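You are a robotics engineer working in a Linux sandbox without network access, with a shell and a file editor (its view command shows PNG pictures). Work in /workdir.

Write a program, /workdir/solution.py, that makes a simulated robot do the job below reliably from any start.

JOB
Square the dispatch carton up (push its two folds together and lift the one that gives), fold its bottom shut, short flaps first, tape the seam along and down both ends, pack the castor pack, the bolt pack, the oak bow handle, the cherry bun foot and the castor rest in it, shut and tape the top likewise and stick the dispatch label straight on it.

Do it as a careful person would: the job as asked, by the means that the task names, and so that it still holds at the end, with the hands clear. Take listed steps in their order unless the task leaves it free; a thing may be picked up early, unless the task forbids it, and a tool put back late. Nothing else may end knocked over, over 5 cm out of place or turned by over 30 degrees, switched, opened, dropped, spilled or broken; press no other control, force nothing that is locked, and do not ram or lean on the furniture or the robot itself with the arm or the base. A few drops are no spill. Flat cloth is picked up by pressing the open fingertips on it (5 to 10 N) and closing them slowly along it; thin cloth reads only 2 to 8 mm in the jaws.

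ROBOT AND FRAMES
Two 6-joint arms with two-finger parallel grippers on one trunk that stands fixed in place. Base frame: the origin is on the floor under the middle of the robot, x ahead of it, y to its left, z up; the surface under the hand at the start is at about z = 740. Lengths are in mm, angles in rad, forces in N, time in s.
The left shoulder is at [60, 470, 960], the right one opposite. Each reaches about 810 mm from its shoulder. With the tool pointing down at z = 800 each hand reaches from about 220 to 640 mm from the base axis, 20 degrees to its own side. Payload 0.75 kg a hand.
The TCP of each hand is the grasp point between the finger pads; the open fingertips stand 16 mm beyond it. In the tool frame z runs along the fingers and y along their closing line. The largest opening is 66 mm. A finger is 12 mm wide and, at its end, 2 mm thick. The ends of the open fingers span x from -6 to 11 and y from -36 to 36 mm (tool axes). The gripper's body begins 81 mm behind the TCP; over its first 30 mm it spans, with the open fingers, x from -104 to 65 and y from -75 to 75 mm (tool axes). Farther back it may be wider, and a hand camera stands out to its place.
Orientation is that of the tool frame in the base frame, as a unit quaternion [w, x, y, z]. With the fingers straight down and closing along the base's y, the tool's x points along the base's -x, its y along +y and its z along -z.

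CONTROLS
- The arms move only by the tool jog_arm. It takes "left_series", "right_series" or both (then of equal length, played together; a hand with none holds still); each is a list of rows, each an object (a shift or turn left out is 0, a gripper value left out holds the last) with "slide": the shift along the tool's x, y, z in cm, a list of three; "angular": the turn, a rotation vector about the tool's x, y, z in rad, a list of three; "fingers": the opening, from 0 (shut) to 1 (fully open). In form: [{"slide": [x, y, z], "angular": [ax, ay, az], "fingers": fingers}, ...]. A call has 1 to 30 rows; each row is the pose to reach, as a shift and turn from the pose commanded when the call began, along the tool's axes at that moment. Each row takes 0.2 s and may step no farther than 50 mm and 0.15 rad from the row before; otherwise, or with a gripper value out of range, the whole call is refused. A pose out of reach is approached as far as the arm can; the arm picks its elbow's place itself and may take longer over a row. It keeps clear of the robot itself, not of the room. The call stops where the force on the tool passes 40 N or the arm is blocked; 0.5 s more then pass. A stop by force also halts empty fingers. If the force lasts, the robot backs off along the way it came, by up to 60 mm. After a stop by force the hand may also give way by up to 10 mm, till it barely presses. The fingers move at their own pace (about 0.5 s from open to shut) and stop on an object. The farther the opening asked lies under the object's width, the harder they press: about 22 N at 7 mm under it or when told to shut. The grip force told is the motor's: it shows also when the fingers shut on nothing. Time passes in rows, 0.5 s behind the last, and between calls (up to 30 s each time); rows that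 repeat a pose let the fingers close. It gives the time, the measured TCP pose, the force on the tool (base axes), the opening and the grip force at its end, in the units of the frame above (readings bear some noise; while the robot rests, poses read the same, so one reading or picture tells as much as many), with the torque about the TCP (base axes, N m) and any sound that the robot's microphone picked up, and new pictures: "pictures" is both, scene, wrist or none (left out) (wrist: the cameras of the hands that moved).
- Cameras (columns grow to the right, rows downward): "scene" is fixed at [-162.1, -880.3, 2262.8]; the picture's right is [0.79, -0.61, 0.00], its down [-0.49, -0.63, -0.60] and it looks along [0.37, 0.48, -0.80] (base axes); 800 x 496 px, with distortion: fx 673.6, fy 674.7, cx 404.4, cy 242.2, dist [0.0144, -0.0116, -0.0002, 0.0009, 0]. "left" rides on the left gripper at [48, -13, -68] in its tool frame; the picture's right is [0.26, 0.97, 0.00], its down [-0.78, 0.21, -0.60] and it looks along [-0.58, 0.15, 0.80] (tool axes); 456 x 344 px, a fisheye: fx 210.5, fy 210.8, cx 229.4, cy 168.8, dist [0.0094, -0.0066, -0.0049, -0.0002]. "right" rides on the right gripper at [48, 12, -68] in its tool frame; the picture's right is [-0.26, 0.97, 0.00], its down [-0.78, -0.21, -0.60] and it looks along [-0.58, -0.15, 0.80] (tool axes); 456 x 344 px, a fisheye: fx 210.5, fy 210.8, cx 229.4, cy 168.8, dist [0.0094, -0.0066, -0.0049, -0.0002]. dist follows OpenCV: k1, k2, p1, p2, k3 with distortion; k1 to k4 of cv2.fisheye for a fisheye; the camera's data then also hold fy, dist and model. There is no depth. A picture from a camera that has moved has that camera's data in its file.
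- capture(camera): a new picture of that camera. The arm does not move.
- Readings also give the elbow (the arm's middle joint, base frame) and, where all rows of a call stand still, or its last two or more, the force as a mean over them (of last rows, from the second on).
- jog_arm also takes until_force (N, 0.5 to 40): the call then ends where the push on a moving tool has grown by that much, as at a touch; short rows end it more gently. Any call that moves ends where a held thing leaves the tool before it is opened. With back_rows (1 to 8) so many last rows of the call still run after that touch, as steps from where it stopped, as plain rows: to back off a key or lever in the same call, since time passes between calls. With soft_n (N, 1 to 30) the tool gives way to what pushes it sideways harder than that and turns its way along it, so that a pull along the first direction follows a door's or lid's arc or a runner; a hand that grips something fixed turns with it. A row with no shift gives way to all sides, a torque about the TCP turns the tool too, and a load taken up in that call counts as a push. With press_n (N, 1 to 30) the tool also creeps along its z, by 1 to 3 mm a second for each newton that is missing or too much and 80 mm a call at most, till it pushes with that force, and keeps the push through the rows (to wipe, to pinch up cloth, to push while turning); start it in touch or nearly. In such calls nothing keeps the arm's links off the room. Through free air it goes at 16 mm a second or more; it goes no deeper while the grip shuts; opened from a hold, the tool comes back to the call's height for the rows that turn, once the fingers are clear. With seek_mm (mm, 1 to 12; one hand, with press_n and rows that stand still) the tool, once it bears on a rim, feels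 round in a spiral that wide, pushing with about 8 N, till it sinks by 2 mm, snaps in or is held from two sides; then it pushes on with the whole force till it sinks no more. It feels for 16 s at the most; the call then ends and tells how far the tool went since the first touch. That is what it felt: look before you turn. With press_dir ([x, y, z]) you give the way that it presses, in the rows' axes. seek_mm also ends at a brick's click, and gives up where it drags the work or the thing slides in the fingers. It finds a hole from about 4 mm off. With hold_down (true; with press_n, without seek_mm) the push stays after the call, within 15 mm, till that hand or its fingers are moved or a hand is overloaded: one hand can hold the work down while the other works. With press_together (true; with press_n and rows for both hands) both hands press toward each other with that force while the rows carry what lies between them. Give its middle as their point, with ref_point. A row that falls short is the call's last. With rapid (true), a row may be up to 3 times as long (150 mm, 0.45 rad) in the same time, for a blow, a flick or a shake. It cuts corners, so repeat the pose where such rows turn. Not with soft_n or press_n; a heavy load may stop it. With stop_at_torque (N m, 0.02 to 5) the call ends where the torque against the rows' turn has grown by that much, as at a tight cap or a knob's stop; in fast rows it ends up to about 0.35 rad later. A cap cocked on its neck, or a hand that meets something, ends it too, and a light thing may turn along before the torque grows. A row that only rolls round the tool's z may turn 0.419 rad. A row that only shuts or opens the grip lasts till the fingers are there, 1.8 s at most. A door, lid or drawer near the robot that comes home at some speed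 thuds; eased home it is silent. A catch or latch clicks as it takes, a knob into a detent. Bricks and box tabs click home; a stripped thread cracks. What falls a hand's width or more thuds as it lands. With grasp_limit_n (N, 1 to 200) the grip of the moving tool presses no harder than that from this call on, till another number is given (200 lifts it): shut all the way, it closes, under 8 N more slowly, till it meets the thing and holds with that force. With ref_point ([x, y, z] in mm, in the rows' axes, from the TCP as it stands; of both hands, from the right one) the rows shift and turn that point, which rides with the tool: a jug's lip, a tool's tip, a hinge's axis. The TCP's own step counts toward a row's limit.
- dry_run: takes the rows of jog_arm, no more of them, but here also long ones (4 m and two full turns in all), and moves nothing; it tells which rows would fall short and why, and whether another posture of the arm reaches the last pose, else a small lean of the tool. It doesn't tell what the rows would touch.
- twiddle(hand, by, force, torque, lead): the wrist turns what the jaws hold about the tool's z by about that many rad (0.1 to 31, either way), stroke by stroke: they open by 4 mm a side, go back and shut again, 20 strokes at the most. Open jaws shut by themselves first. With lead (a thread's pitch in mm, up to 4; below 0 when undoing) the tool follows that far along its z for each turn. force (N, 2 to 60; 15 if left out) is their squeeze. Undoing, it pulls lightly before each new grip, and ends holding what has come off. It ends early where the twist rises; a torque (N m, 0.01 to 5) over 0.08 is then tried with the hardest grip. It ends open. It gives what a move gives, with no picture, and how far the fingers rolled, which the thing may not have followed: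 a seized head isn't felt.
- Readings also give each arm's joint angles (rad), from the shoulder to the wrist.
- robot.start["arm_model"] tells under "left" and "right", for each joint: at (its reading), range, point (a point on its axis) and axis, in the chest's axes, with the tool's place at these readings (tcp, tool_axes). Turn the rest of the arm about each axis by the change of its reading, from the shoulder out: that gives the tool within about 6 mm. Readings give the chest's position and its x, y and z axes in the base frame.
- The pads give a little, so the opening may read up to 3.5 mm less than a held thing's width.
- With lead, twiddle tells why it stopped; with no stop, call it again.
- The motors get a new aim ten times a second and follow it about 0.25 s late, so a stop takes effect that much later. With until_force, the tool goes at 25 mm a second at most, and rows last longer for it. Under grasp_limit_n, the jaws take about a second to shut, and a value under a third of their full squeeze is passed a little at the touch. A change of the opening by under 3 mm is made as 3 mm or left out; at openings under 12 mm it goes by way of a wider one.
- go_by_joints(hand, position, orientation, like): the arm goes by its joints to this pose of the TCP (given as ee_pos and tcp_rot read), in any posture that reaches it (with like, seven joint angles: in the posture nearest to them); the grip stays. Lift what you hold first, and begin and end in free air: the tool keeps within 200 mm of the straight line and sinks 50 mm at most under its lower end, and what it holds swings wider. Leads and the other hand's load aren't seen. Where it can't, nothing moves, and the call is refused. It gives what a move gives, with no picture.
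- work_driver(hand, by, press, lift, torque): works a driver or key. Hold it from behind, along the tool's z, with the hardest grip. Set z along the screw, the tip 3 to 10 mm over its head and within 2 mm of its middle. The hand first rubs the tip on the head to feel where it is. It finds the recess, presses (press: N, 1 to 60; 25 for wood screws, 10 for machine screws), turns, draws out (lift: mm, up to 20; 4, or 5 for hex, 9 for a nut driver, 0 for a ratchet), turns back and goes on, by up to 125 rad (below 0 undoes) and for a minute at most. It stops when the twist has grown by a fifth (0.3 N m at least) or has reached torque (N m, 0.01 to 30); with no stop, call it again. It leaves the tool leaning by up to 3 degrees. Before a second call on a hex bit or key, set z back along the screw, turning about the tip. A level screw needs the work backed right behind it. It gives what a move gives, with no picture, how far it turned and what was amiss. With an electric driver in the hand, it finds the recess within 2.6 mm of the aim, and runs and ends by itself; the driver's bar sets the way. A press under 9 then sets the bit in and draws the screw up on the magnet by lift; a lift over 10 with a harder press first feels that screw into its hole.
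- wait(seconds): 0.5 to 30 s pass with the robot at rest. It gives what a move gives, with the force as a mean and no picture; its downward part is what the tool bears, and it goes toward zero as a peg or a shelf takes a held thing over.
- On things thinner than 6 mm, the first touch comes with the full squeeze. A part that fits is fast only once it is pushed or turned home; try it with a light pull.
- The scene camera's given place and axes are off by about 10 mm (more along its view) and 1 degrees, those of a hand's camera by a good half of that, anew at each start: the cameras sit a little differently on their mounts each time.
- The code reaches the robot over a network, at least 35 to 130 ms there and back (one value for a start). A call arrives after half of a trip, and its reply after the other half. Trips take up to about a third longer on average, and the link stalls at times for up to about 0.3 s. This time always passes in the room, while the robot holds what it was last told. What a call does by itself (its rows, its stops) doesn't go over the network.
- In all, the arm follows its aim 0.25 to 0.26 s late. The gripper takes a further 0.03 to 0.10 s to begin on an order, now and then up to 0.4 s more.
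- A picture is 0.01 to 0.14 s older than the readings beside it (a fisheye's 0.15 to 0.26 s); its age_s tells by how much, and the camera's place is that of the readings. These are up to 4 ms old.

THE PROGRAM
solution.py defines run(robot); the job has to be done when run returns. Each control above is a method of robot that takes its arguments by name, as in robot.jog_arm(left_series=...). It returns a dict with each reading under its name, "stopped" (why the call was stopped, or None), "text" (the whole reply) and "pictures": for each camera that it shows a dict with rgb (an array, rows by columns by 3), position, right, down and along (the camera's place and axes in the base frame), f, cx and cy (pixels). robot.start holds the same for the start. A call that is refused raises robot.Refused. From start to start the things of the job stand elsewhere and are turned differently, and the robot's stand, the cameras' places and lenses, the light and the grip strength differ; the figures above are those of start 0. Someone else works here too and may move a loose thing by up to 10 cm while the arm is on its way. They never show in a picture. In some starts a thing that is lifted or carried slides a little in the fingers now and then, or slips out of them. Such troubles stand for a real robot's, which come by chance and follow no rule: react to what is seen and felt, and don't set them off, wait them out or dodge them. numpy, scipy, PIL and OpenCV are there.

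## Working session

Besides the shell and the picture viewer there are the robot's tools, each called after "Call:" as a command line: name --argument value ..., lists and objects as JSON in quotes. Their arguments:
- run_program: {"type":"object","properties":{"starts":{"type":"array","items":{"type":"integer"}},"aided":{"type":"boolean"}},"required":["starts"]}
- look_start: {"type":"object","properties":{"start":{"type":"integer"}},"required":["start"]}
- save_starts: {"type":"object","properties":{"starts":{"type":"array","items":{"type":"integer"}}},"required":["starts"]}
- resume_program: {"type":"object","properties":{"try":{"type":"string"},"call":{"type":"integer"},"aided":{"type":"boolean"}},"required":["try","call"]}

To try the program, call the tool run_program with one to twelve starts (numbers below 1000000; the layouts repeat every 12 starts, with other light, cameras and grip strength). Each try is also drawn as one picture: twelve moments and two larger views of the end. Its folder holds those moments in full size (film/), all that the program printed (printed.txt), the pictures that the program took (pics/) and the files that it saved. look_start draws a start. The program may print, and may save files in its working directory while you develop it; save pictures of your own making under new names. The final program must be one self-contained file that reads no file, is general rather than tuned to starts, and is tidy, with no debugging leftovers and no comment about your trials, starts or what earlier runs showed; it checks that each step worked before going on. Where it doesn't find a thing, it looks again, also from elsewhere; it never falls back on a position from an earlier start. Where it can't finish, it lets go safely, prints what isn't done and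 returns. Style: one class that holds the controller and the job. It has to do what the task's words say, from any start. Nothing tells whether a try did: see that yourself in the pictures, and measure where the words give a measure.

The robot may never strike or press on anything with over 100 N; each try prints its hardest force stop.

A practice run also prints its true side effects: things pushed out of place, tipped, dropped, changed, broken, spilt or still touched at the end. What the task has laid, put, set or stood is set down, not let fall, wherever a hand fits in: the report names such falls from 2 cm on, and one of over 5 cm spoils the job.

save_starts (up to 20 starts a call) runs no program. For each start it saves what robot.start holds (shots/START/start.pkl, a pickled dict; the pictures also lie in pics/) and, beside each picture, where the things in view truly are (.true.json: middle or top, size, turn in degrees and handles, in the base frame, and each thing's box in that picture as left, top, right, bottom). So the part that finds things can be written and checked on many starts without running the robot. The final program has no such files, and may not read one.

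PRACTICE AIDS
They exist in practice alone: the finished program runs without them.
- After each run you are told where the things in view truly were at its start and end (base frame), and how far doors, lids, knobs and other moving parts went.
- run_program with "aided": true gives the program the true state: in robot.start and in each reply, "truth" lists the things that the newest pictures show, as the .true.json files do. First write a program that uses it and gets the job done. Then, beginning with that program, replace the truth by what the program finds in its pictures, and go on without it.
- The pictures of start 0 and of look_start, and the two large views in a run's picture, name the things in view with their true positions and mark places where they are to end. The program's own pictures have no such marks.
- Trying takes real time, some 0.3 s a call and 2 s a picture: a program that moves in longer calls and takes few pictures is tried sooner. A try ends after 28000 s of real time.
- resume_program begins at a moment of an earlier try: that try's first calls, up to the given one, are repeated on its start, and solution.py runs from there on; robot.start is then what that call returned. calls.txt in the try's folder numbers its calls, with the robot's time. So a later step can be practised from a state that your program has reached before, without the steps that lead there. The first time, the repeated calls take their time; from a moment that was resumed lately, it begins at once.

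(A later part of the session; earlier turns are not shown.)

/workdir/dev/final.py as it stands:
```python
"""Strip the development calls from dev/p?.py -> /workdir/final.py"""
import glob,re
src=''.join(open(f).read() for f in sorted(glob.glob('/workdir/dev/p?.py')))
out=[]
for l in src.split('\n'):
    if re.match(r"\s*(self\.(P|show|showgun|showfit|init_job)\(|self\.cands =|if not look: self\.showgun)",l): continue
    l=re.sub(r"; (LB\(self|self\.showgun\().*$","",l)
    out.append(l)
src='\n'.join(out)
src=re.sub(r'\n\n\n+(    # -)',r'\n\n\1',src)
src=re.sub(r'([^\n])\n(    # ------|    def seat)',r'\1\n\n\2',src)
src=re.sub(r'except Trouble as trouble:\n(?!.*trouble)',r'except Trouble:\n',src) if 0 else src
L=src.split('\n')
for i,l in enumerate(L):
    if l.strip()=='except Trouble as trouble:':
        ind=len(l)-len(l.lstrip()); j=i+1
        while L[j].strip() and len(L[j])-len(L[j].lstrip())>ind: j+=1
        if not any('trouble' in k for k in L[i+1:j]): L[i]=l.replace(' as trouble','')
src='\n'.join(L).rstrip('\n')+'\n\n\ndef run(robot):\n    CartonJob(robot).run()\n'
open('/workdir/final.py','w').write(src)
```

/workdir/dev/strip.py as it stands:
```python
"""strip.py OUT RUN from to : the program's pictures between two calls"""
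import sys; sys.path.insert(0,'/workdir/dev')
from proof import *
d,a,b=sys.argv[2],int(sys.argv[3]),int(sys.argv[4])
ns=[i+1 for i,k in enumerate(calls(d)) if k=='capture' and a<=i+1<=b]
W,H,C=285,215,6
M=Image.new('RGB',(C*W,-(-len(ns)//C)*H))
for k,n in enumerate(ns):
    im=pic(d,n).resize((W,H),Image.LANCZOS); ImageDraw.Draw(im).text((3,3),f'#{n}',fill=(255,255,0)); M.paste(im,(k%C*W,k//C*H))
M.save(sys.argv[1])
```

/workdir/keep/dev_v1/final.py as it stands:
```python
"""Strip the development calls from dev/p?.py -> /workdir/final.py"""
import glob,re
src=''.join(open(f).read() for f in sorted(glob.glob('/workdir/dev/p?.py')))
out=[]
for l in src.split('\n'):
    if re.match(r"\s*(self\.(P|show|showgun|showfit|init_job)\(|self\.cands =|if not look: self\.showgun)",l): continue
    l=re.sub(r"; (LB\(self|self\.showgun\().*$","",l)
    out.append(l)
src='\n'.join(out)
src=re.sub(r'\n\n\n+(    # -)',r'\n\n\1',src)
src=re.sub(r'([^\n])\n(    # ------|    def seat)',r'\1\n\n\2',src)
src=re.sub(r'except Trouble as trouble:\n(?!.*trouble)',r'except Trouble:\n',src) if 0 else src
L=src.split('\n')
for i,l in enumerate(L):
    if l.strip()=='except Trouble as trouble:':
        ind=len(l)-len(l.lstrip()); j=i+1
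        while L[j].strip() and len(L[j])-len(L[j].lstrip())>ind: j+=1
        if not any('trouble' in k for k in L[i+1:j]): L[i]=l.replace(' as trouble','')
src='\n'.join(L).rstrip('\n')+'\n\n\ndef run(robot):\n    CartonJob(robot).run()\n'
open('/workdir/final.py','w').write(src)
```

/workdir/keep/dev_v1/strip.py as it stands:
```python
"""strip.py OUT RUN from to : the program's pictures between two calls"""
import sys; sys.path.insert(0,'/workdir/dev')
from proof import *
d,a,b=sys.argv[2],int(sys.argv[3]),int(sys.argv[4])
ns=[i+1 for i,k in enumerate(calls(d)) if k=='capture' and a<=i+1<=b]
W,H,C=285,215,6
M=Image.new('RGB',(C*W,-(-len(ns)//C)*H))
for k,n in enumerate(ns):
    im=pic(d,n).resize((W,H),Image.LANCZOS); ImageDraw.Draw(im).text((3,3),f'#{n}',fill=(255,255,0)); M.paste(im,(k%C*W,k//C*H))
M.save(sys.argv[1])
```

```bash
cd /workdir; python3 dev/final.py && cp final.py solution.py; python3 dev/strip.py /tmp/s.png runs/103_start75 357 390; sed -n '356,390p' runs/103_start75/calls.txt | tr '\n' ';'; echo; sed -n '250,290p' runs/103_start78/calls.txt | tr '\n' ';'
```

```text
356 675.7 s capture;357 678.4 s jog_arm;358 678.5 s capture;359 680.0 s jog_arm;360 680.0 s capture;361 685.8 s jog_arm;362 687.2 s jog_arm;363 688.4 s jog_arm;364 689.9 s jog_arm;365 694.1 s jog_arm;366 698.5 s jog_arm;367 698.5 s capture;368 705.1 s jog_arm;369 705.2 s capture;370 708.4 s jog_arm;371 710.3 s jog_arm;372 714.3 s jog_arm;373 715.6 s jog_arm;374 718.6 s jog_arm;375 720.0 s jog_arm;376 720.8 s jog_arm;377 723.7 s jog_arm;378 724.5 s go_by_joints;379 725.4 s go_by_joints;380 729.0 s jog_arm;381 729.0 s capture;382 729.1 s capture;383 731.1 s jog_arm;384 738.0 s jog_arm;385 744.2 s jog_arm;386 746.2 s jog_arm;387 746.3 s capture;388 746.3 s capture;389 750.9 s jog_arm;390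 750.9 s capture;
250 486.2 s jog_arm;251 487.6 s jog_arm;252 489.1 s jog_arm;253 491.5 s jog_arm;254 494.7 s jog_arm;255 494.7 s capture;256 496.7 s jog_arm;257 499.6 s jog_arm;258 501.4 s jog_arm;259 505.2 s jog_arm;260 506.0 s go_by_joints;261 506.7 s go_by_joints;262 509.1 s jog_arm;263 509.2 s capture;264 509.2 s capture;265 511.9 s jog_arm;266 512.0 s capture;267 513.7 s jog_arm;268 513.8 s capture;269 518.1 s jog_arm;270 518.1 s capture;271 520.1 s jog_arm;272 523.1 s jog_arm;273 524.4 s jog_arm;274 526.4 s jog_arm;275 526.5 s capture;276 529.2 s jog_arm;277 531.6 s jog_arm;278 533.8 s jog_arm;279 534.8 s jog_arm;280 536.1 s jog_arm;281 537.7 s jog_arm;282 540.7 s jog_arm;283 541.9 s jog_arm;284 543.5 s jog_arm;285 543.6 s capture;286 543.6 s capture;287 549.0 s jog_arm;288 554.0 s jog_arm;289 560.5 s wait;290 563.5 s jog_arm;
```

View /tmp/s.png

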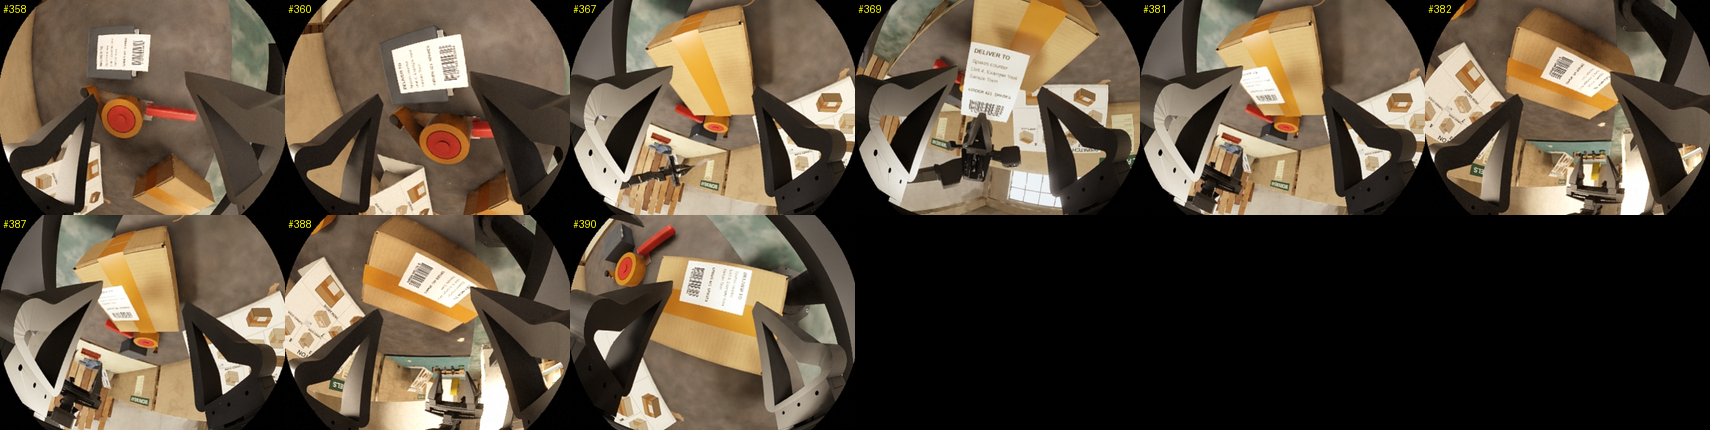

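```bash
cd /workdir; python3 -m py_compile solution.py && python3 -m pyflakes solution.py 2>&1 | head; awk 'length>120' solution.py | wc -l; diff keep/final_v1.py solution.py | grep -c '^[<>]'; grep -n 'self\.P(\|show' solution.py | head; cp solution.py keep/final_v2.py
```

```text
python3.13: No module named pyflakes
0
108
848:        """The camera's pose as the flat carton shows it, in the carton's frame."""
969:        """Bring what is known of the carton into line with pictures; tells whether they show it."""
1483:        """How many spots along the seam and down both ends show in a picture, but not the tape's colour."""
```

Call:
run_program --starts '[84,85,86,87,88,89,90,91,92,93,94,95]'

```text
start 84: the program ran to its end; ended at 771 s after 390 calls; force stops 0; side effects: none; picture: runs/108_start84/film.png
truly, at the start (base frame, mm): dispatch carton middle [472.0, 57.0, 742.0], turned -105.0 degrees; castor pack middle [459.0, 400.0, 757.0], turned 156.0 degrees; dispatch carton inside top [429.0, 69.0, 828.0], turned -105.0 degrees; bolt pack middle [565.0, 266.0, 755.0], turned -123.0 degrees; oak bow handle middle [423.0, 285.0, 755.0], turned 104.0 degrees; cherry bun foot middle [670.0, 282.0, 759.0], turned -176.0 degrees; castor rest middle [324.0, 363.0, 749.0], turned -139.0 degrees; dispatch label middle [462.0, -498.0, 815.0], turned -86.0 degrees; dispatch carton back bottom flap middle [336.0, -82.0, 752.0], turned to 0.0 degrees (shut 90.0, open 0.0); dispatch carton back wall middle [427.0, -107.0, 752.0], turned to 178.0 degrees (shut 90.0, open 0.0); dispatch carton front bottom flap middle [382.0, 82.0, 742.0], turned to 0.0 degrees (shut 90.0, open 0.0); dispatch carton left bottom flap middle [395.0, 115.0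, 749.0], turned to 0.0 degrees (shut 90.0, open 0.0); dispatch carton left wall middle [481.0, 91.0, 749.0], turned to 2.0 degrees (shut 90.0, open 0.0); dispatch carton back top flap middle [517.0, -132.0, 752.0], turned to 0.0 degrees (shut 90.0, open 0.0); dispatch carton front top flap middle [562.0, 32.0, 742.0], turned to 0.0 degrees (shut 90.0, open 0.0); dispatch carton left top flap middle [568.0, 67.0, 749.0], turned to 0.0 degrees (shut 90.0, open 0.0)
truly, at the end (base frame, mm): dispatch carton middle [481.0, -23.0, 792.0], turned -44.0 degrees; dispatch label middle [388.0, -116.0, 845.0], turned 46.0 degrees; dispatch carton back top flap middle [388.0, -115.0, 843.0], turned to 90.2 degrees (shut 90.0, open 0.0); dispatch carton left top flap middle [362.0, -30.0, 839.0], turned to 90.0 degrees (shut 90.0, open 0.0); dispatch carton front top flap middle [451.0, -54.0, 843.0], turned to 90.2 degrees (shut 90.0, open 0.0); dispatch carton right top flap middle [476.0, -139.0, 839.0], turned to 90.0 degrees (shut 90.0, open 0.0); dispatch carton back wall middle [357.0, -146.0, 792.0], turned to 88.9 degrees (shut 90.0, open 0.0); dispatch carton left wall middle [332.0, 0.0, 792.0], turned to 91.1 degrees (shut 90.0, open 0.0); dispatch carton right wall middle [506.0, -170.0, 792.0], turned to 91.1 degrees (shut 90.0, open 0.0); red tape gun middle [545.0, -320.0, 769.0], turned 0.0 degrees; label feeder middle [488.0, -496.0, 777.0], turned -86.0 degrees
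truly, parts that move: dispatch carton back bottom flap turns from 90 (shut) to 0 (open) degrees: 0 at the start, -1.5 to 90.3 on the way, 90 at the end; dispatch carton back wall turns from 90 (shut) to 0 (open) degrees: 178 at the start, 45 to 178 on the way, 88.9 at the end; dispatch carton front bottom flap turns from 90 (shut) to 0 (open) degrees: 0 at the start, -1.4 to 90.3 on the way, 90 at the end; dispatch carton left bottom flap turns from 90 (shut) to 0 (open) degrees: 0 at the start, 0 to 147.7 on the way, 89.7 at the end; dispatch carton left wall turns from 90 (shut) to 0 (open) degrees: 2 at the start, 2 to 135 on the way, 91.1 at the end; dispatch carton back top flap turns from 90 (shut) to 0 (open) degrees: 0 at the start, -2 to 90.3 on the way, 90.2 at the end; dispatch carton front top flap turns from 90 (shut) to 0 (open) degrees: 0 at the start, 0 to 90.3 on the way, 90.2 at the end; dispatch carton left top flap turns from 90 (shut) to 0 (open) degrees: 0 at the start, 0 to 147 on the way, 90 at the end
The carton is packed, taped and labelled.

start 85: the program ran to its end; ended at 846 s after 434 calls; force stops 0; side effects: none; picture: runs/108_start85/film.png
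truly, at the start (base frame, mm): dispatch carton middle [424.0, 24.0, 742.0], turned -74.0 degrees; castor pack middle [605.0, 327.0, 757.0], turned 137.0 degrees; dispatch carton inside top [381.0, 11.0, 828.0], turned -74.0 degrees; bolt pack middle [493.0, 248.0, 755.0], turned 21.0 degrees; oak bow handle middle [442.0, 413.0, 755.0], turned 50.0 degrees; cherry bun foot middle [310.0, 375.0, 759.0], turned -11.0 degrees; castor rest middle [387.0, 275.0, 749.0], turned 28.0 degrees; dispatch label middle [418.0, -533.0, 815.0], turned -76.0 degrees; dispatch carton left bottom flap middle [328.0, 32.0, 749.0], turned to 0.0 degrees (shut 90.0, open 0.0); dispatch carton front bottom flap middle [334.0, -3.0, 742.0], turned to 0.0 degrees (shut 90.0, open 0.0); dispatch carton left wall middle [414.0, 58.0, 749.0], turned to 2.0 degrees (shut 90.0, open 0.0); dispatch carton back bottom flap middle [382.0, -165.0, 752.0], turned to 0.0 degrees (shut 90.0, open 0.0); dispatch carton back wall middle [472.0, -139.0, 752.0], turned to 178.0 degrees (shut 90.0, open 0.0); dispatch carton left top flap middle [500.0, 83.0, 749.0], turned to 0.0 degrees (shut 90.0, open 0.0); dispatch carton front top flap middle [514.0, 51.0, 742.0], turned to 0.0 degrees (shut 90.0, open 0.0); dispatch carton back top flap middle [562.0, -112.0, 752.0], turned to 0.0 degrees (shut 90.0, open 0.0)
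truly, at the end (base frame, mm): dispatch carton middle [481.0, -9.0, 792.0], turned -44.0 degrees; dispatch label middle [385.0, -99.0, 845.0], turned 46.0 degrees; dispatch carton back top flap middle [389.0, -102.0, 843.0], turned to 90.1 degrees (shut 90.0, open 0.0); dispatch carton left top flap middle [364.0, -17.0, 839.0], turned to 89.9 degrees (shut 90.0, open 0.0); dispatch carton front top flap middle [451.0, -40.0, 843.0], turned to 90.1 degrees (shut 90.0, open 0.0); dispatch carton right top flap middle [477.0, -126.0, 839.0], turned to 89.9 degrees (shut 90.0, open 0.0); dispatch carton back wall middle [359.0, -133.0, 792.0], turned to 89.6 degrees (shut 90.0, open 0.0); dispatch carton left wall middle [333.0, 14.0, 792.0], turned to 90.4 degrees (shut 90.0, open 0.0); dispatch carton right wall middle [507.0, -156.0, 792.0], turned to 90.4 degrees (shut 90.0, open 0.0); red tape gun middle [490.0, -339.0, 769.0], turned 0.0 degrees; label feeder middle [445.0, -526.0, 777.0], turned -76.0 degrees
truly, parts that move: dispatch carton left bottom flap turns from 90 (shut) to 0 (open) degrees: 0 at the start, 0 to 148 on the way, 89.7 at the end; dispatch carton front bottom flap turns from 90 (shut) to 0 (open) degrees: 0 at the start, 0 to 90.3 on the way, 90 at the end; dispatch carton left wall turns from 90 (shut) to 0 (open) degrees: 2 at the start, 2 to 135 on the way, 90.4 at the end; dispatch carton back bottom flap turns from 90 (shut) to 0 (open) degrees: 0 at the start, 0 to 90.3 on the way, 90 at the end; dispatch carton back wall turns from 90 (shut) to 0 (open) degrees: 178 at the start, 45 to 178 on the way, 89.6 at the end; dispatch carton left top flap turns from 90 (shut) to 0 (open) degrees: 0 at the start, 0 to 147.1 on the way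, 89.9 at the end; dispatch carton front top flap turns from 90 (shut) to 0 (open) degrees: 0 at the start, 0 to 90.3 on the way, 90.1 at the end; dispatch carton back top flap turns from 90 (shut) to 0 (open) degrees: 0 at the start, -1.9 to 90.3 on the way, 90.1 at the end
Setback at 228 s: a move ended early: stopped in row 25 (right hand): the held thing left the tool; the commanded pose is now the measured one.
The carton is packed, taped and labelled.

start 86: the program ran to its end; ended at 788 s after 417 calls; force stops 0; side effects: none; picture: runs/108_start86/film.png
truly, at the start (base frame, mm): dispatch carton middle [503.0, 18.0, 742.0], turned -106.0 degrees; castor pack middle [547.0, 270.0, 757.0], turned 10.0 degrees; dispatch carton inside top [460.0, 31.0, 828.0], turned -106.0 degrees; bolt pack middle [555.0, 386.0, 755.0], turned 56.0 degrees; oak bow handle middle [428.0, 295.0, 755.0], turned -97.0 degrees; cherry bun foot middle [360.0, 216.0, 759.0], turned -51.0 degrees; castor rest middle [354.0, 338.0, 749.0], turned 138.0 degrees; dispatch label middle [678.0, -512.0, 815.0], turned -82.0 degrees; dispatch carton back bottom flap middle [365.0, -118.0, 752.0], turned to 0.0 degrees (shut 90.0, open 0.0); dispatch carton front bottom flap middle [413.0, 45.0, 742.0], turned to 0.0 degrees (shut 90.0, open 0.0); dispatch carton back wall middle [455.0, -145.0, 752.0], turned to 178.0 degrees (shut 90.0, open 0.0); dispatch carton left bottom flap middle [426.0, 77.0, 749.0], turned to 0.0 degrees (shut 90.0, open 0.0); dispatch carton left wall middle [513.0, 52.0, 749.0], turned to 2.0 degrees (shut 90.0, open 0.0); dispatch carton back top flap middle [545.0, -171.0, 752.0], turned to 0.0 degrees (shut 90.0, open 0.0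)
truly, at the end (base frame, mm): dispatch carton middle [480.0, -21.0, 792.0], turned -43.0 degrees; dispatch label middle [393.0, -119.0, 845.0], turned 47.0 degrees; dispatch carton left top flap middle [365.0, -32.0, 839.0], turned to 90.0 degrees (shut 90.0, open 0.0); dispatch carton back top flap middle [393.0, -119.0, 843.0], turned to 90.2 degrees (shut 90.0, open 0.0); dispatch carton front top flap middle [450.0, -53.0, 843.0], turned to 90.2 degrees (shut 90.0, open 0.0); dispatch carton right top flap middle [479.0, -140.0, 839.0], turned to 90.0 degrees (shut 90.0, open 0.0); dispatch carton back wall middle [364.0, -151.0, 792.0], turned to 91.2 degrees (shut 90.0, open 0.0); dispatch carton left wall middle [332.0, -3.0, 792.0], turned to 88.8 degrees (shut 90.0, open 0.0); dispatch carton right wall middle [511.0, -169.0, 792.0], turned to 88.8 degrees (shut 90.0, open 0.0); red tape gun middle [552.0, -336.0, 769.0], turned -6.0 degrees
truly, parts that move: dispatch carton back bottom flap turns from 90 (shut) to 0 (open) degrees: 0 at the start, -1.5 to 90.3 on the way, 90 at the end; dispatch carton front bottom flap turns from 90 (shut) to 0 (open) degrees: 0 at the start, -1.4 to 90.3 on the way, 90 at the end; dispatch carton back wall turns from 90 (shut) to 0 (open) degrees: 178 at the start, 45 to 178 on the way, 91.2 at the end; dispatch carton left bottom flap turns from 90 (shut) to 0 (open) degrees: 0 at the start, 0 to 147.4 on the way, 89.7 at the end; dispatch carton left wall turns from 90 (shut) to 0 (open) degrees: 2 at the start, 2 to 135 on the way, 88.8 at the end; dispatch carton back top flap turns from 90 (shut) to 0 (open) degrees: 0 at the start, -1.5 to 90.3 on the way, 90.2 at the end; dispatch carton left top flap turns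 from 90 (shut) to 0 (open) degrees: 0 at the start, 0 to 147 on the way, 90 at the end; dispatch carton front top flap turns from 90 (shut) to 0 (open) degrees: 0 at the start, 0 to 90.3 on the way, 90.2 at the end
Setback at 601 s: a move ended early: stopped in row 17 (right hand): the held thing left the tool; the commanded pose is now the measured one.
The carton is packed, taped and labelled.

start 87: the program ran to its end; ended at 773 s after 394 calls; force stops 0; side effects: none; picture: runs/108_start87/film.png
truly, at the start (base frame, mm): dispatch carton middle [491.0, 16.0, 742.0], turned -111.0 degrees; castor pack middle [647.0, 286.0, 757.0], turned -155.0 degrees; dispatch carton inside top [449.0, 32.0, 828.0], turned -111.0 degrees; bolt pack middle [469.0, 291.0, 755.0], turned 47.0 degrees; oak bow handle middle [533.0, 409.0, 755.0], turned 169.0 degrees; cherry bun foot middle [372.0, 220.0, 759.0], turned -95.0 degrees; castor rest middle [377.0, 318.0, 749.0], turned 26.0 degrees; dispatch label middle [580.0, -527.0, 815.0], turned -94.0 degrees; dispatch carton back bottom flap middle [342.0, -108.0, 752.0], turned to 0.0 degrees (shut 90.0, open 0.0); dispatch carton right bottom flap middle [333.0, -143.0, 745.0], turned to -0.0 degrees (shut 90.0, open 0.0); dispatch carton back wall middle [429.0, -142.0, 752.0], turned to 178.0 degrees (shut 90.0, open 0.0); dispatch carton left bottom flap middle [420.0, 81.0, 749.0], turned to 0.0 degrees (shut 90.0, open 0.0); dispatch carton front bottom flap middle [403.0, 50.0, 742.0], turned to 0.0 degrees (shut 90.0, open 0.0); dispatch carton right wall middle [416.0, -175.0, 745.0], turned to 2.0 degrees (shut 90.0, open 0.0); dispatch carton left wall middle [503.0, 49.0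, 749.0], turned to 2.0 degrees (shut 90.0, open 0.0); dispatch carton back top flap middle [517.0, -176.0, 752.0], turned to 0.0 degrees (shut 90.0, open 0.0)
truly, at the end (base frame, mm): dispatch carton middle [478.0, -7.0, 792.0], turned -45.0 degrees; dispatch label middle [382.0, -96.0, 845.0], turned 46.0 degrees; dispatch carton back top flap middle [386.0, -100.0, 843.0], turned to 90.2 degrees (shut 90.0, open 0.0); dispatch carton left top flap middle [361.0, -14.0, 839.0], turned to 89.9 degrees (shut 90.0, open 0.0); dispatch carton front top flap middle [448.0, -38.0, 843.0], turned to 90.2 degrees (shut 90.0, open 0.0); dispatch carton right top flap middle [473.0, -124.0, 839.0], turned to 89.9 degrees (shut 90.0, open 0.0); dispatch carton back wall middle [356.0, -130.0, 792.0], turned to 89.8 degrees (shut 90.0, open 0.0); dispatch carton left wall middle [330.0, 17.0, 792.0], turned to 90.2 degrees (shut 90.0, open 0.0); dispatch carton right wall middle [504.0, -154.0, 792.0], turned to 90.2 degrees (shut 90.0, open 0.0); red tape gun middle [556.0, -371.0, 769.0], turned -5.0 degrees
truly, parts that move: dispatch carton back bottom flap turns from 90 (shut) to 0 (open) degrees: 0 at the start, -1.5 to 90.4 on the way, 90 at the end; dispatch carton right bottom flap turns from 90 (shut) to 0 (open) degrees: -0 at the start, -0 to 147.8 on the way, 89.7 at the end; dispatch carton back wall turns from 90 (shut) to 0 (open) degrees: 178 at the start, 45 to 178 on the way, 89.8 at the end; dispatch carton left bottom flap turns from 90 (shut) to 0 (open) degrees: 0 at the start, 0 to 148.4 on the way, 89.7 at the end; dispatch carton front bottom flap turns from 90 (shut) to 0 (open) degrees: 0 at the start, -1.4 to 90.4 on the way, 90 at the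 end; dispatch carton right wall turns from 90 (shut) to 0 (open) degrees: 2 at the start, 2 to 135 on the way, 90.2 at the end; dispatch carton left wall turns from 90 (shut) to 0 (open) degrees: 2 at the start, 2 to 135 on the way, 90.2 at the end; dispatch carton back top flap turns from 90 (shut) to 0 (open) degrees: 0 at the start, -1.5 to 90.3 on the way, 90.2 at the end
The carton is packed, taped and labelled.

start 88: the program ran to its end; ended at 776 s after 403 calls; force stops 0; side effects: none; picture: runs/108_start88/film.png
truly, at the start (base frame, mm): dispatch carton middle [408.0, 36.0, 742.0], turned -96.0 degrees; castor pack middle [517.0, 269.0, 757.0], turned 110.0 degrees; dispatch carton inside top [363.0, 40.0, 828.0], turned -96.0 degrees; bolt pack middle [626.0, 336.0, 755.0], turned -111.0 degrees; oak bow handle middle [408.0, 375.0, 755.0], turned 41.0 degrees; cherry bun foot middle [358.0, 230.0, 759.0], turned 155.0 degrees; castor rest middle [265.0, 303.0, 749.0], turned -136.0 degrees; dispatch label middle [411.0, -520.0, 815.0], turned -85.0 degrees; dispatch carton back bottom flap middle [297.0, -123.0, 752.0], turned to 0.0 degrees (shut 90.0, open 0.0); dispatch carton left wall middle [411.0, 71.0, 749.0], turned to 2.0 degrees (shut 90.0, open 0.0); dispatch carton front bottom flap middle [314.0, 46.0, 742.0], turned to 0.0 degrees (shut 90.0, open 0.0); dispatch carton back wall middle [390.0, -133.0, 752.0], turned to 178.0 degrees (shut 90.0, open 0.0); dispatch carton left top flap middle [501.0, 61.0, 749.0], turned to 0.0 degrees (shut 90.0, open 0.0); dispatch carton left bottom flap middle [322.0, 80.0, 749.0], turned to 0.0 degrees (shut 90.0, open 0.0); dispatch carton front top flap middle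 [501.0, 26.0, 742.0], turned to 0.0 degrees (shut 90.0, open 0.0); dispatch carton back top flap middle [483.0, -143.0, 752.0], turned to 0.0 degrees (shut 90.0, open 0.0)
truly, at the end (base frame, mm): dispatch carton middle [489.0, -2.0, 792.0], turned -44.0 degrees; dispatch label middle [391.0, -90.0, 845.0], turned 46.0 degrees; dispatch carton back top flap middle [394.0, -92.0, 843.0], turned to 90.2 degrees (shut 90.0, open 0.0); dispatch carton left top flap middle [369.0, -9.0, 839.0], turned to 89.9 degrees (shut 90.0, open 0.0); dispatch carton front top flap middle [459.0, -33.0, 843.0], turned to 90.2 degrees (shut 90.0, open 0.0); dispatch carton right top flap middle [485.0, -116.0, 839.0], turned to 89.9 degrees (shut 90.0, open 0.0); dispatch carton back wall middle [364.0, -123.0, 792.0], turned to 88.0 degrees (shut 90.0, open 0.0); dispatch carton left wall middle [338.0, 21.0, 792.0], turned to 92.0 degrees (shut 90.0, open 0.0); dispatch carton right wall middle [515.0, -147.0, 792.0], turned to 92.0 degrees (shut 90.0, open 0.0); red tape gun middle [420.0, -351.0, 769.0], turned -3.0 degrees; leaflet middle [740.0, -102.0, 873.0], turned -88.0 degrees; label feeder middle [437.0, -517.0, 777.0], turned -85.0 degrees
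truly, parts that move: dispatch carton back bottom flap turns from 90 (shut) to 0 (open) degrees: 0 at the start, -1.5 to 90.3 on the way, 90 at the end; dispatch carton left wall turns from 90 (shut) to 0 (open) degrees: 2 at the start, 2 to 135 on the way, 92 at the end; dispatch carton front bottom flap turns from 90 (shut) to 0 (open) degrees: 0 at the start, -1.4 to 90.3 on the way, 90 at the end; dispatch carton back wall turns from 90 (shut) to 0 (open) degrees: 178 at the start, 45 to 178 on the way, 88 at the end; dispatch carton left top flap turns from 90 (shut) to 0 (open) degrees: 0 at the start, 0 to 147.1 on the way, 89.9 at the end; dispatch carton left bottom flap turns from 90 (shut) to 0 (open) degrees: 0 at the start, 0 to 147.8 on the way, 89.7 at the end; dispatch carton front top flap turns from 90 (shut) to 0 (open) degrees: 0 at the start, 0 to 90.3 on the way, 90.2 at the end; dispatch carton back top flap turns from 90 (shut) to 0 (open) degrees: 0 at the start, -1.5 to 90.3 on the way, 90.2 at the end
Setback at 729 s: the left hand cannot reach [ 417. -147.  874.].
The carton is packed, taped and labelled.

start 89: the program ran to its end; ended at 794 s after 394 calls; force stops 0; side effects: none; picture: runs/108_start89/film.png
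truly, at the start (base frame, mm): dispatch carton middle [445.0, 53.0, 742.0], turned -93.0 degrees; castor pack middle [416.0, 231.0, 757.0], turned 28.0 degrees; dispatch carton inside top [401.0, 54.0, 828.0], turned -93.0 degrees; bolt pack middle [571.0, 262.0, 755.0], turned 15.0 degrees; oak bow handle middle [515.0, 415.0, 755.0], turned -36.0 degrees; cherry bun foot middle [646.0, 376.0, 759.0], turned -87.0 degrees; castor rest middle [375.0, 312.0, 749.0], turned -89.0 degrees; dispatch label middle [629.0, -521.0, 815.0], turned -92.0 degrees; dispatch carton back bottom flap middle [344.0, -113.0, 752.0], turned to 0.0 degrees (shut 90.0, open 0.0); dispatch carton front bottom flap middle [352.0, 57.0, 742.0], turned to 0.0 degrees (shut 90.0, open 0.0); dispatch carton left bottom flap middle [357.0, 92.0, 749.0], turned to 0.0 degrees (shut 90.0, open 0.0); dispatch carton back wall middle [438.0, -117.0, 752.0], turned to 178.0 degrees (shut 90.0, open 0.0); dispatch carton left wall middle [447.0, 88.0, 749.0], turned to 2.0 degrees (shut 90.0, open 0.0); dispatch carton back top flap middle [532.0, -121.0, 752.0], turned to 0.0 degrees (shut 90.0, open 0.0); dispatch carton front top flap middle [539.0, 48.0, 742.0], turned to 0.0 degrees (shut 90.0, open 0.0); dispatch carton left top flap middle [537.0, 84.0, 749.0], turned to 0.0 degrees (shut 90.0, open 0.0)
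truly, at the end (base frame, mm): dispatch carton middle [483.0, -3.0, 792.0], turned -44.0 degrees; dispatch label middle [392.0, -99.0, 845.0], turned 46.0 degrees; dispatch carton back top flap middle [394.0, -98.0, 843.0], turned to 90.2 degrees (shut 90.0, open 0.0); dispatch carton left top flap middle [367.0, -11.0, 839.0], turned to 89.9 degrees (shut 90.0, open 0.0); dispatch carton front top flap middle [453.0, -34.0, 843.0], turned to 90.1 degrees (shut 90.0, open 0.0); dispatch carton right top flap middle [480.0, -121.0, 839.0], turned to 89.9 degrees (shut 90.0, open 0.0); dispatch carton back wall middle [364.0, -129.0, 792.0], turned to 90.6 degrees (shut 90.0, open 0.0); dispatch carton left wall middle [336.0, 18.0, 792.0], turned to 89.4 degrees (shut 90.0, open 0.0); dispatch carton right wall middle [511.0, -151.0, 792.0], turned to 89.4 degrees (shut 90.0, open 0.0); red tape gun middle [491.0, -306.0, 769.0], turned 5.0 degrees; leaflet middle [801.0, 67.0, 873.0], turned -98.0 degrees
truly, parts that move: dispatch carton back bottom flap turns from 90 (shut) to 0 (open) degrees: 0 at the start, 0 to 90.3 on the way, 90 at the end; dispatch carton front bottom flap turns from 90 (shut) to 0 (open) degrees: 0 at the start, -0.1 to 90.3 on the way, 90 at the end; dispatch carton left bottom flap turns from 90 (shut) to 0 (open) degrees: 0 at the start, 0 to 148 on the way, 89.7 at the end; dispatch carton back wall turns from 90 (shut) to 0 (open) degrees: 178 at the start, 45 to 178 on the way, 90.6 at the end; dispatch carton left wall turns from 90 (shut) to 0 (open) degrees: 2 at the start, 2 to 135 on the way, 89.4 at the end; dispatch carton back top flap turns from 90 (shut) to 0 (open) degrees: 0 at the start, -1.3 to 90.3 on the way, 90.2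 at the end; dispatch carton front top flap turns from 90 (shut) to 0 (open) degrees: 0 at the start, 0 to 90.3 on the way, 90.1 at the end; dispatch carton left top flap turns from 90 (shut) to 0 (open) degrees: 0 at the start, 0 to 147.1 on the way, 89.9 at the end
The carton is packed, taped and labelled.

start 90: the program ran to its end; ended at 802 s after 390 calls; force stops 0; side effects: none; picture: runs/108_start90/film.png
truly, at the start (base frame, mm): dispatch carton middle [490.0, 40.0, 742.0], turned -90.0 degrees; castor pack middle [709.0, 243.0, 757.0], turned -111.0 degrees; dispatch carton inside top [445.0, 40.0, 828.0], turned -90.0 degrees; bolt pack middle [554.0, 308.0, 755.0], turned 55.0 degrees; oak bow handle middle [440.0, 267.0, 755.0], turned -149.0 degrees; cherry bun foot middle [407.0, 397.0, 759.0], turned -148.0 degrees; castor rest middle [327.0, 278.0, 749.0], turned -41.0 degrees; dispatch label middle [575.0, -490.0, 815.0], turned -90.0 degrees; dispatch carton back bottom flap middle [396.0, -130.0, 752.0], turned to 0.0 degrees (shut 90.0, open 0.0); dispatch carton front bottom flap middle [396.0, 40.0, 742.0], turned to 0.0 degrees (shut 90.0, open 0.0); dispatch carton left bottom flap middle [400.0, 75.0, 749.0], turned to 0.0 degrees (shut 90.0, open 0.0); dispatch carton back wall middle [490.0, -130.0, 752.0], turned to 178.0 degrees (shut 90.0, open 0.0); dispatch carton left wall middle [490.0, 75.0, 749.0], turned to 2.0 degrees (shut 90.0, open 0.0); dispatch carton back top flap middle [584.0, -130.0, 752.0], turned to 0.0 degrees (shut 90.0, open 0.0); dispatch carton front top flap middle [584.0, 40.0, 742.0], turned to 0.0 degrees (shut 90.0, open 0.0); dispatch carton left top flap middle [580.0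, 75.0, 749.0], turned to 0.0 degrees (shut 90.0, open 0.0)
truly, at the end (base frame, mm): dispatch carton middle [483.0, -27.0, 792.0], turned -45.0 degrees; dispatch label middle [392.0, -121.0, 845.0], turned 45.0 degrees; dispatch carton left top flap middle [369.0, -35.0, 839.0], turned to 89.9 degrees (shut 90.0, open 0.0); dispatch carton back top flap middle [395.0, -124.0, 843.0], turned to 90.2 degrees (shut 90.0, open 0.0); dispatch carton front top flap middle [452.0, -58.0, 843.0], turned to 90.2 degrees (shut 90.0, open 0.0); dispatch carton right top flap middle [479.0, -147.0, 839.0], turned to 89.9 degrees (shut 90.0, open 0.0); dispatch carton back wall middle [365.0, -155.0, 792.0], turned to 91.9 degrees (shut 90.0, open 0.0); dispatch carton left wall middle [337.0, -5.0, 792.0], turned to 88.1 degrees (shut 90.0, open 0.0); dispatch carton right wall middle [510.0, -177.0, 792.0], turned to 88.1 degrees (shut 90.0, open 0.0); red tape gun middle [494.0, -348.0, 769.0], turned 0.0 degrees; label feeder middle [601.0, -490.0, 777.0], turned -90.0 degrees
truly, parts that move: dispatch carton back bottom flap turns from 90 (shut) to 0 (open) degrees: 0 at the start, 0 to 90.3 on the way, 90 at the end; dispatch carton front bottom flap turns from 90 (shut) to 0 (open) degrees: 0 at the start, -0.3 to 90.3 on the way, 90 at the end; dispatch carton left bottom flap turns from 90 (shut) to 0 (open) degrees: 0 at the start, 0 to 147.4 on the way, 89.7 at the end; dispatch carton back wall turns from 90 (shut) to 0 (open) degrees: 178 at the start, 45 to 178 on the way, 91.9 at the end; dispatch carton left wall turns from 90 (shut) to 0 (open) degrees: 2 at the start, 2 to 135 on the way, 88.1 at the end; dispatch carton back top flap turns from 90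 (shut) to 0 (open) degrees: 0 at the start, -1.5 to 90.3 on the way, 90.2 at the end; dispatch carton front top flap turns from 90 (shut) to 0 (open) degrees: 0 at the start, 0 to 90.3 on the way, 90.2 at the end; dispatch carton left top flap turns from 90 (shut) to 0 (open) degrees: 0 at the start, 0 to 147.1 on the way, 89.9 at the end
The carton is packed, taped and labelled.

start 91: the program ran to its end; ended at 781 s after 400 calls; force stops 0; side effects: none; picture: runs/108_start91/film.png
truly, at the start (base frame, mm): dispatch carton middle [386.0, 65.0, 742.0], turned -89.0 degrees; castor pack middle [464.0, 357.0, 757.0], turned 163.0 degrees; dispatch carton inside top [342.0, 64.0, 828.0], turned -89.0 degrees; bolt pack middle [363.0, 249.0, 755.0], turned 115.0 degrees; oak bow handle middle [298.0, 413.0, 755.0], turned -171.0 degrees; cherry bun foot middle [489.0, 244.0, 759.0], turned -170.0 degrees; castor rest middle [571.0, 243.0, 749.0], turned 67.0 degrees; dispatch label middle [606.0, -394.0, 815.0], turned -95.0 degrees; dispatch carton back wall middle [389.0, -105.0, 752.0], turned to 178.0 degrees (shut 90.0, open 0.0); dispatch carton back bottom flap middle [295.0, -107.0, 752.0], turned to 0.0 degrees (shut 90.0, open 0.0); dispatch carton front bottom flap middle [292.0, 63.0, 742.0], turned to 0.0 degrees (shut 90.0, open 0.0); dispatch carton back top flap middle [482.0, -104.0, 752.0], turned to 0.0 degrees (shut 90.0, open 0.0); dispatch carton left wall middle [386.0, 100.0, 749.0], turned to 2.0 degrees (shut 90.0, open 0.0); dispatch carton left bottom flap middle [296.0, 98.0, 749.0], turned to 0.0 degrees (shut 90.0, open 0.0); dispatch carton front top flap middle [480.0, 66.0, 742.0], turned to 0.0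 degrees (shut 90.0, open 0.0); dispatch carton left top flap middle [476.0, 101.0, 749.0], turned to 0.0 degrees (shut 90.0, open 0.0)
truly, at the end (base frame, mm): dispatch label middle [389.0, -99.0, 845.0], turned 46.0 degrees; dispatch carton back top flap middle [392.0, -103.0, 843.0], turned to 90.2 degrees (shut 90.0, open 0.0); dispatch carton left top flap middle [365.0, -16.0, 839.0], turned to 89.9 degrees (shut 90.0, open 0.0); dispatch carton front top flap middle [451.0, -39.0, 843.0], turned to 90.2 degrees (shut 90.0, open 0.0); dispatch carton right top flap middle [478.0, -126.0, 839.0], turned to 89.9 degrees (shut 90.0, open 0.0); dispatch carton back wall middle [362.0, -134.0, 792.0], turned to 90.8 degrees (shut 90.0, open 0.0); dispatch carton left wall middle [334.0, 14.0, 792.0], turned to 89.2 degrees (shut 90.0, open 0.0); dispatch carton right wall middle [509.0, -156.0, 792.0], turned to 89.2 degrees (shut 90.0, open 0.0); red tape gun middle [378.0, -319.0, 769.0], turned 0.0 degrees; label feeder middle [632.0, -397.0, 777.0], turned -95.0 degrees; leaflet middle [766.0, -95.0, 873.0], turned -89.0 degrees
truly, parts that move: dispatch carton back wall turns from 90 (shut) to 0 (open) degrees: 178 at the start, 45 to 178 on the way, 90.8 at the end; dispatch carton back bottom flap turns from 90 (shut) to 0 (open) degrees: 0 at the start, -1.5 to 90.3 on the way, 90 at the end; dispatch carton front bottom flap turns from 90 (shut) to 0 (open) degrees: 0 at the start, -1.4 to 90.3 on the way, 90 at the end; dispatch carton back top flap turns from 90 (shut) to 0 (open) degrees: 0 at the start, -1.5 to 90.3 on the way, 90.2 at the end; dispatch carton left wall turns from 90 (shut) to 0 (open) degrees: 2 at the start, 2 to 135 on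 the way, 89.2 at the end; dispatch carton left bottom flap turns from 90 (shut) to 0 (open) degrees: 0 at the start, 0 to 148.2 on the way, 89.7 at the end; dispatch carton front top flap turns from 90 (shut) to 0 (open) degrees: 0 at the start, 0 to 90.3 on the way, 90.2 at the end; dispatch carton left top flap turns from 90 (shut) to 0 (open) degrees: 0 at the start, 0 to 147.1 on the way, 89.9 at the end
Setback at 686 s: a move ended early: the arm fell short.
The carton is packed, taped and labelled.

start 92: the program ran to its end; ended at 873 s after 450 calls; force stops 0; side effects: none; picture: runs/108_start92/film.png
truly, at the start (base frame, mm): dispatch carton middle [440.0, 41.0, 742.0], turned -77.0 degrees; castor pack middle [655.0, 288.0, 757.0], turned 87.0 degrees; dispatch carton inside top [396.0, 31.0, 828.0], turned -77.0 degrees; bolt pack middle [538.0, 231.0, 755.0], turned -165.0 degrees; oak bow handle middle [416.0, 266.0, 755.0], turned 16.0 degrees; cherry bun foot middle [507.0, 446.0, 759.0], turned 22.0 degrees; castor rest middle [401.0, 347.0, 749.0], turned -48.0 degrees; dispatch label middle [547.0, -513.0, 815.0], turned -88.0 degrees; dispatch carton left wall middle [432.0, 75.0, 749.0], turned to 2.0 degrees (shut 90.0, open 0.0); dispatch carton left bottom flap middle [344.0, 55.0, 749.0], turned to 0.0 degrees (shut 90.0, open 0.0); dispatch carton left top flap middle [520.0, 96.0, 749.0], turned to 0.0 degrees (shut 90.0, open 0.0); dispatch carton back bottom flap middle [387.0, -146.0, 752.0], turned to 0.0 degrees (shut 90.0, open 0.0); dispatch carton front bottom flap middle [348.0, 20.0, 742.0], turned to 0.0 degrees (shut 90.0, open 0.0); dispatch carton right bottom flap middle [398.0, -179.0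, 745.0], turned to -0.0 degrees (shut 90.0, open 0.0); dispatch carton front top flap middle [531.0, 62.0, 742.0], turned to 0.0 degrees (shut 90.0, open 0.0); dispatch carton back wall middle [478.0, -124.0, 752.0], turned to 178.0 degrees (shut 90.0, open 0.0)
truly, at the end (base frame, mm): dispatch carton middle [474.0, -5.0, 792.0], turned -45.0 degrees; dispatch label middle [382.0, -100.0, 845.0], turned 46.0 degrees; dispatch carton back top flap middle [384.0, -99.0, 843.0], turned to 90.2 degrees (shut 90.0, open 0.0); dispatch carton left top flap middle [358.0, -11.0, 839.0], turned to 89.9 degrees (shut 90.0, open 0.0); dispatch carton front top flap middle [444.0, -35.0, 843.0], turned to 90.2 degrees (shut 90.0, open 0.0); dispatch carton right top flap middle [469.0, -123.0, 839.0], turned to 89.9 degrees (shut 90.0, open 0.0); dispatch carton back wall middle [353.0, -129.0, 792.0], turned to 90.9 degrees (shut 90.0, open 0.0); dispatch carton left wall middle [327.0, 19.0, 792.0], turned to 89.1 degrees (shut 90.0, open 0.0); dispatch carton right wall middle [500.0, -153.0, 792.0], turned to 89.1 degrees (shut 90.0, open 0.0); red tape gun middle [556.0, -341.0, 769.0], turned -3.0 degrees; label feeder middle [573.0, -512.0, 777.0], turned -88.0 degrees
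truly, parts that move: dispatch carton left wall turns from 90 (shut) to 0 (open) degrees: 2 at the start, 2 to 135 on the way, 89.1 at the end; dispatch carton left bottom flap turns from 90 (shut) to 0 (open) degrees: 0 at the start, 0 to 147.8 on the way, 89.7 at the end; dispatch carton left top flap turns from 90 (shut) to 0 (open) degrees: 0 at the start, -0.1 to 147.1 on the way, 89.9 at the end; dispatch carton back bottom flap turns from 90 (shut) to 0 (open) degrees: 0 at the start, 0 to 90.3 on the way, 90 at the end; dispatch carton front bottom flap turns from 90 (shut) to 0 (open) degrees: 0 at the start, -0.2 to 90.3 on the way, 90 at the end; dispatch carton right bottom flap turns from 90 (shut) to 0 (open) degrees: -0 at the start, -0.2 to 147 on the way, 89.7 at the end; dispatch carton front top flap turns from 90 (shut) to 0 (open) degrees: 0 at the start, 0 to 90.3 on the way, 90.2 at the end; dispatch carton back wall turns from 90 (shut) to 0 (open) degrees: 178 at the start, 45 to 178 on the way, 90.9 at the end
The carton is packed, taped and labelled.

start 93: the program ran to its end; ended at 774 s after 399 calls; force stops 0; side effects: none; picture: runs/108_start93/film.png
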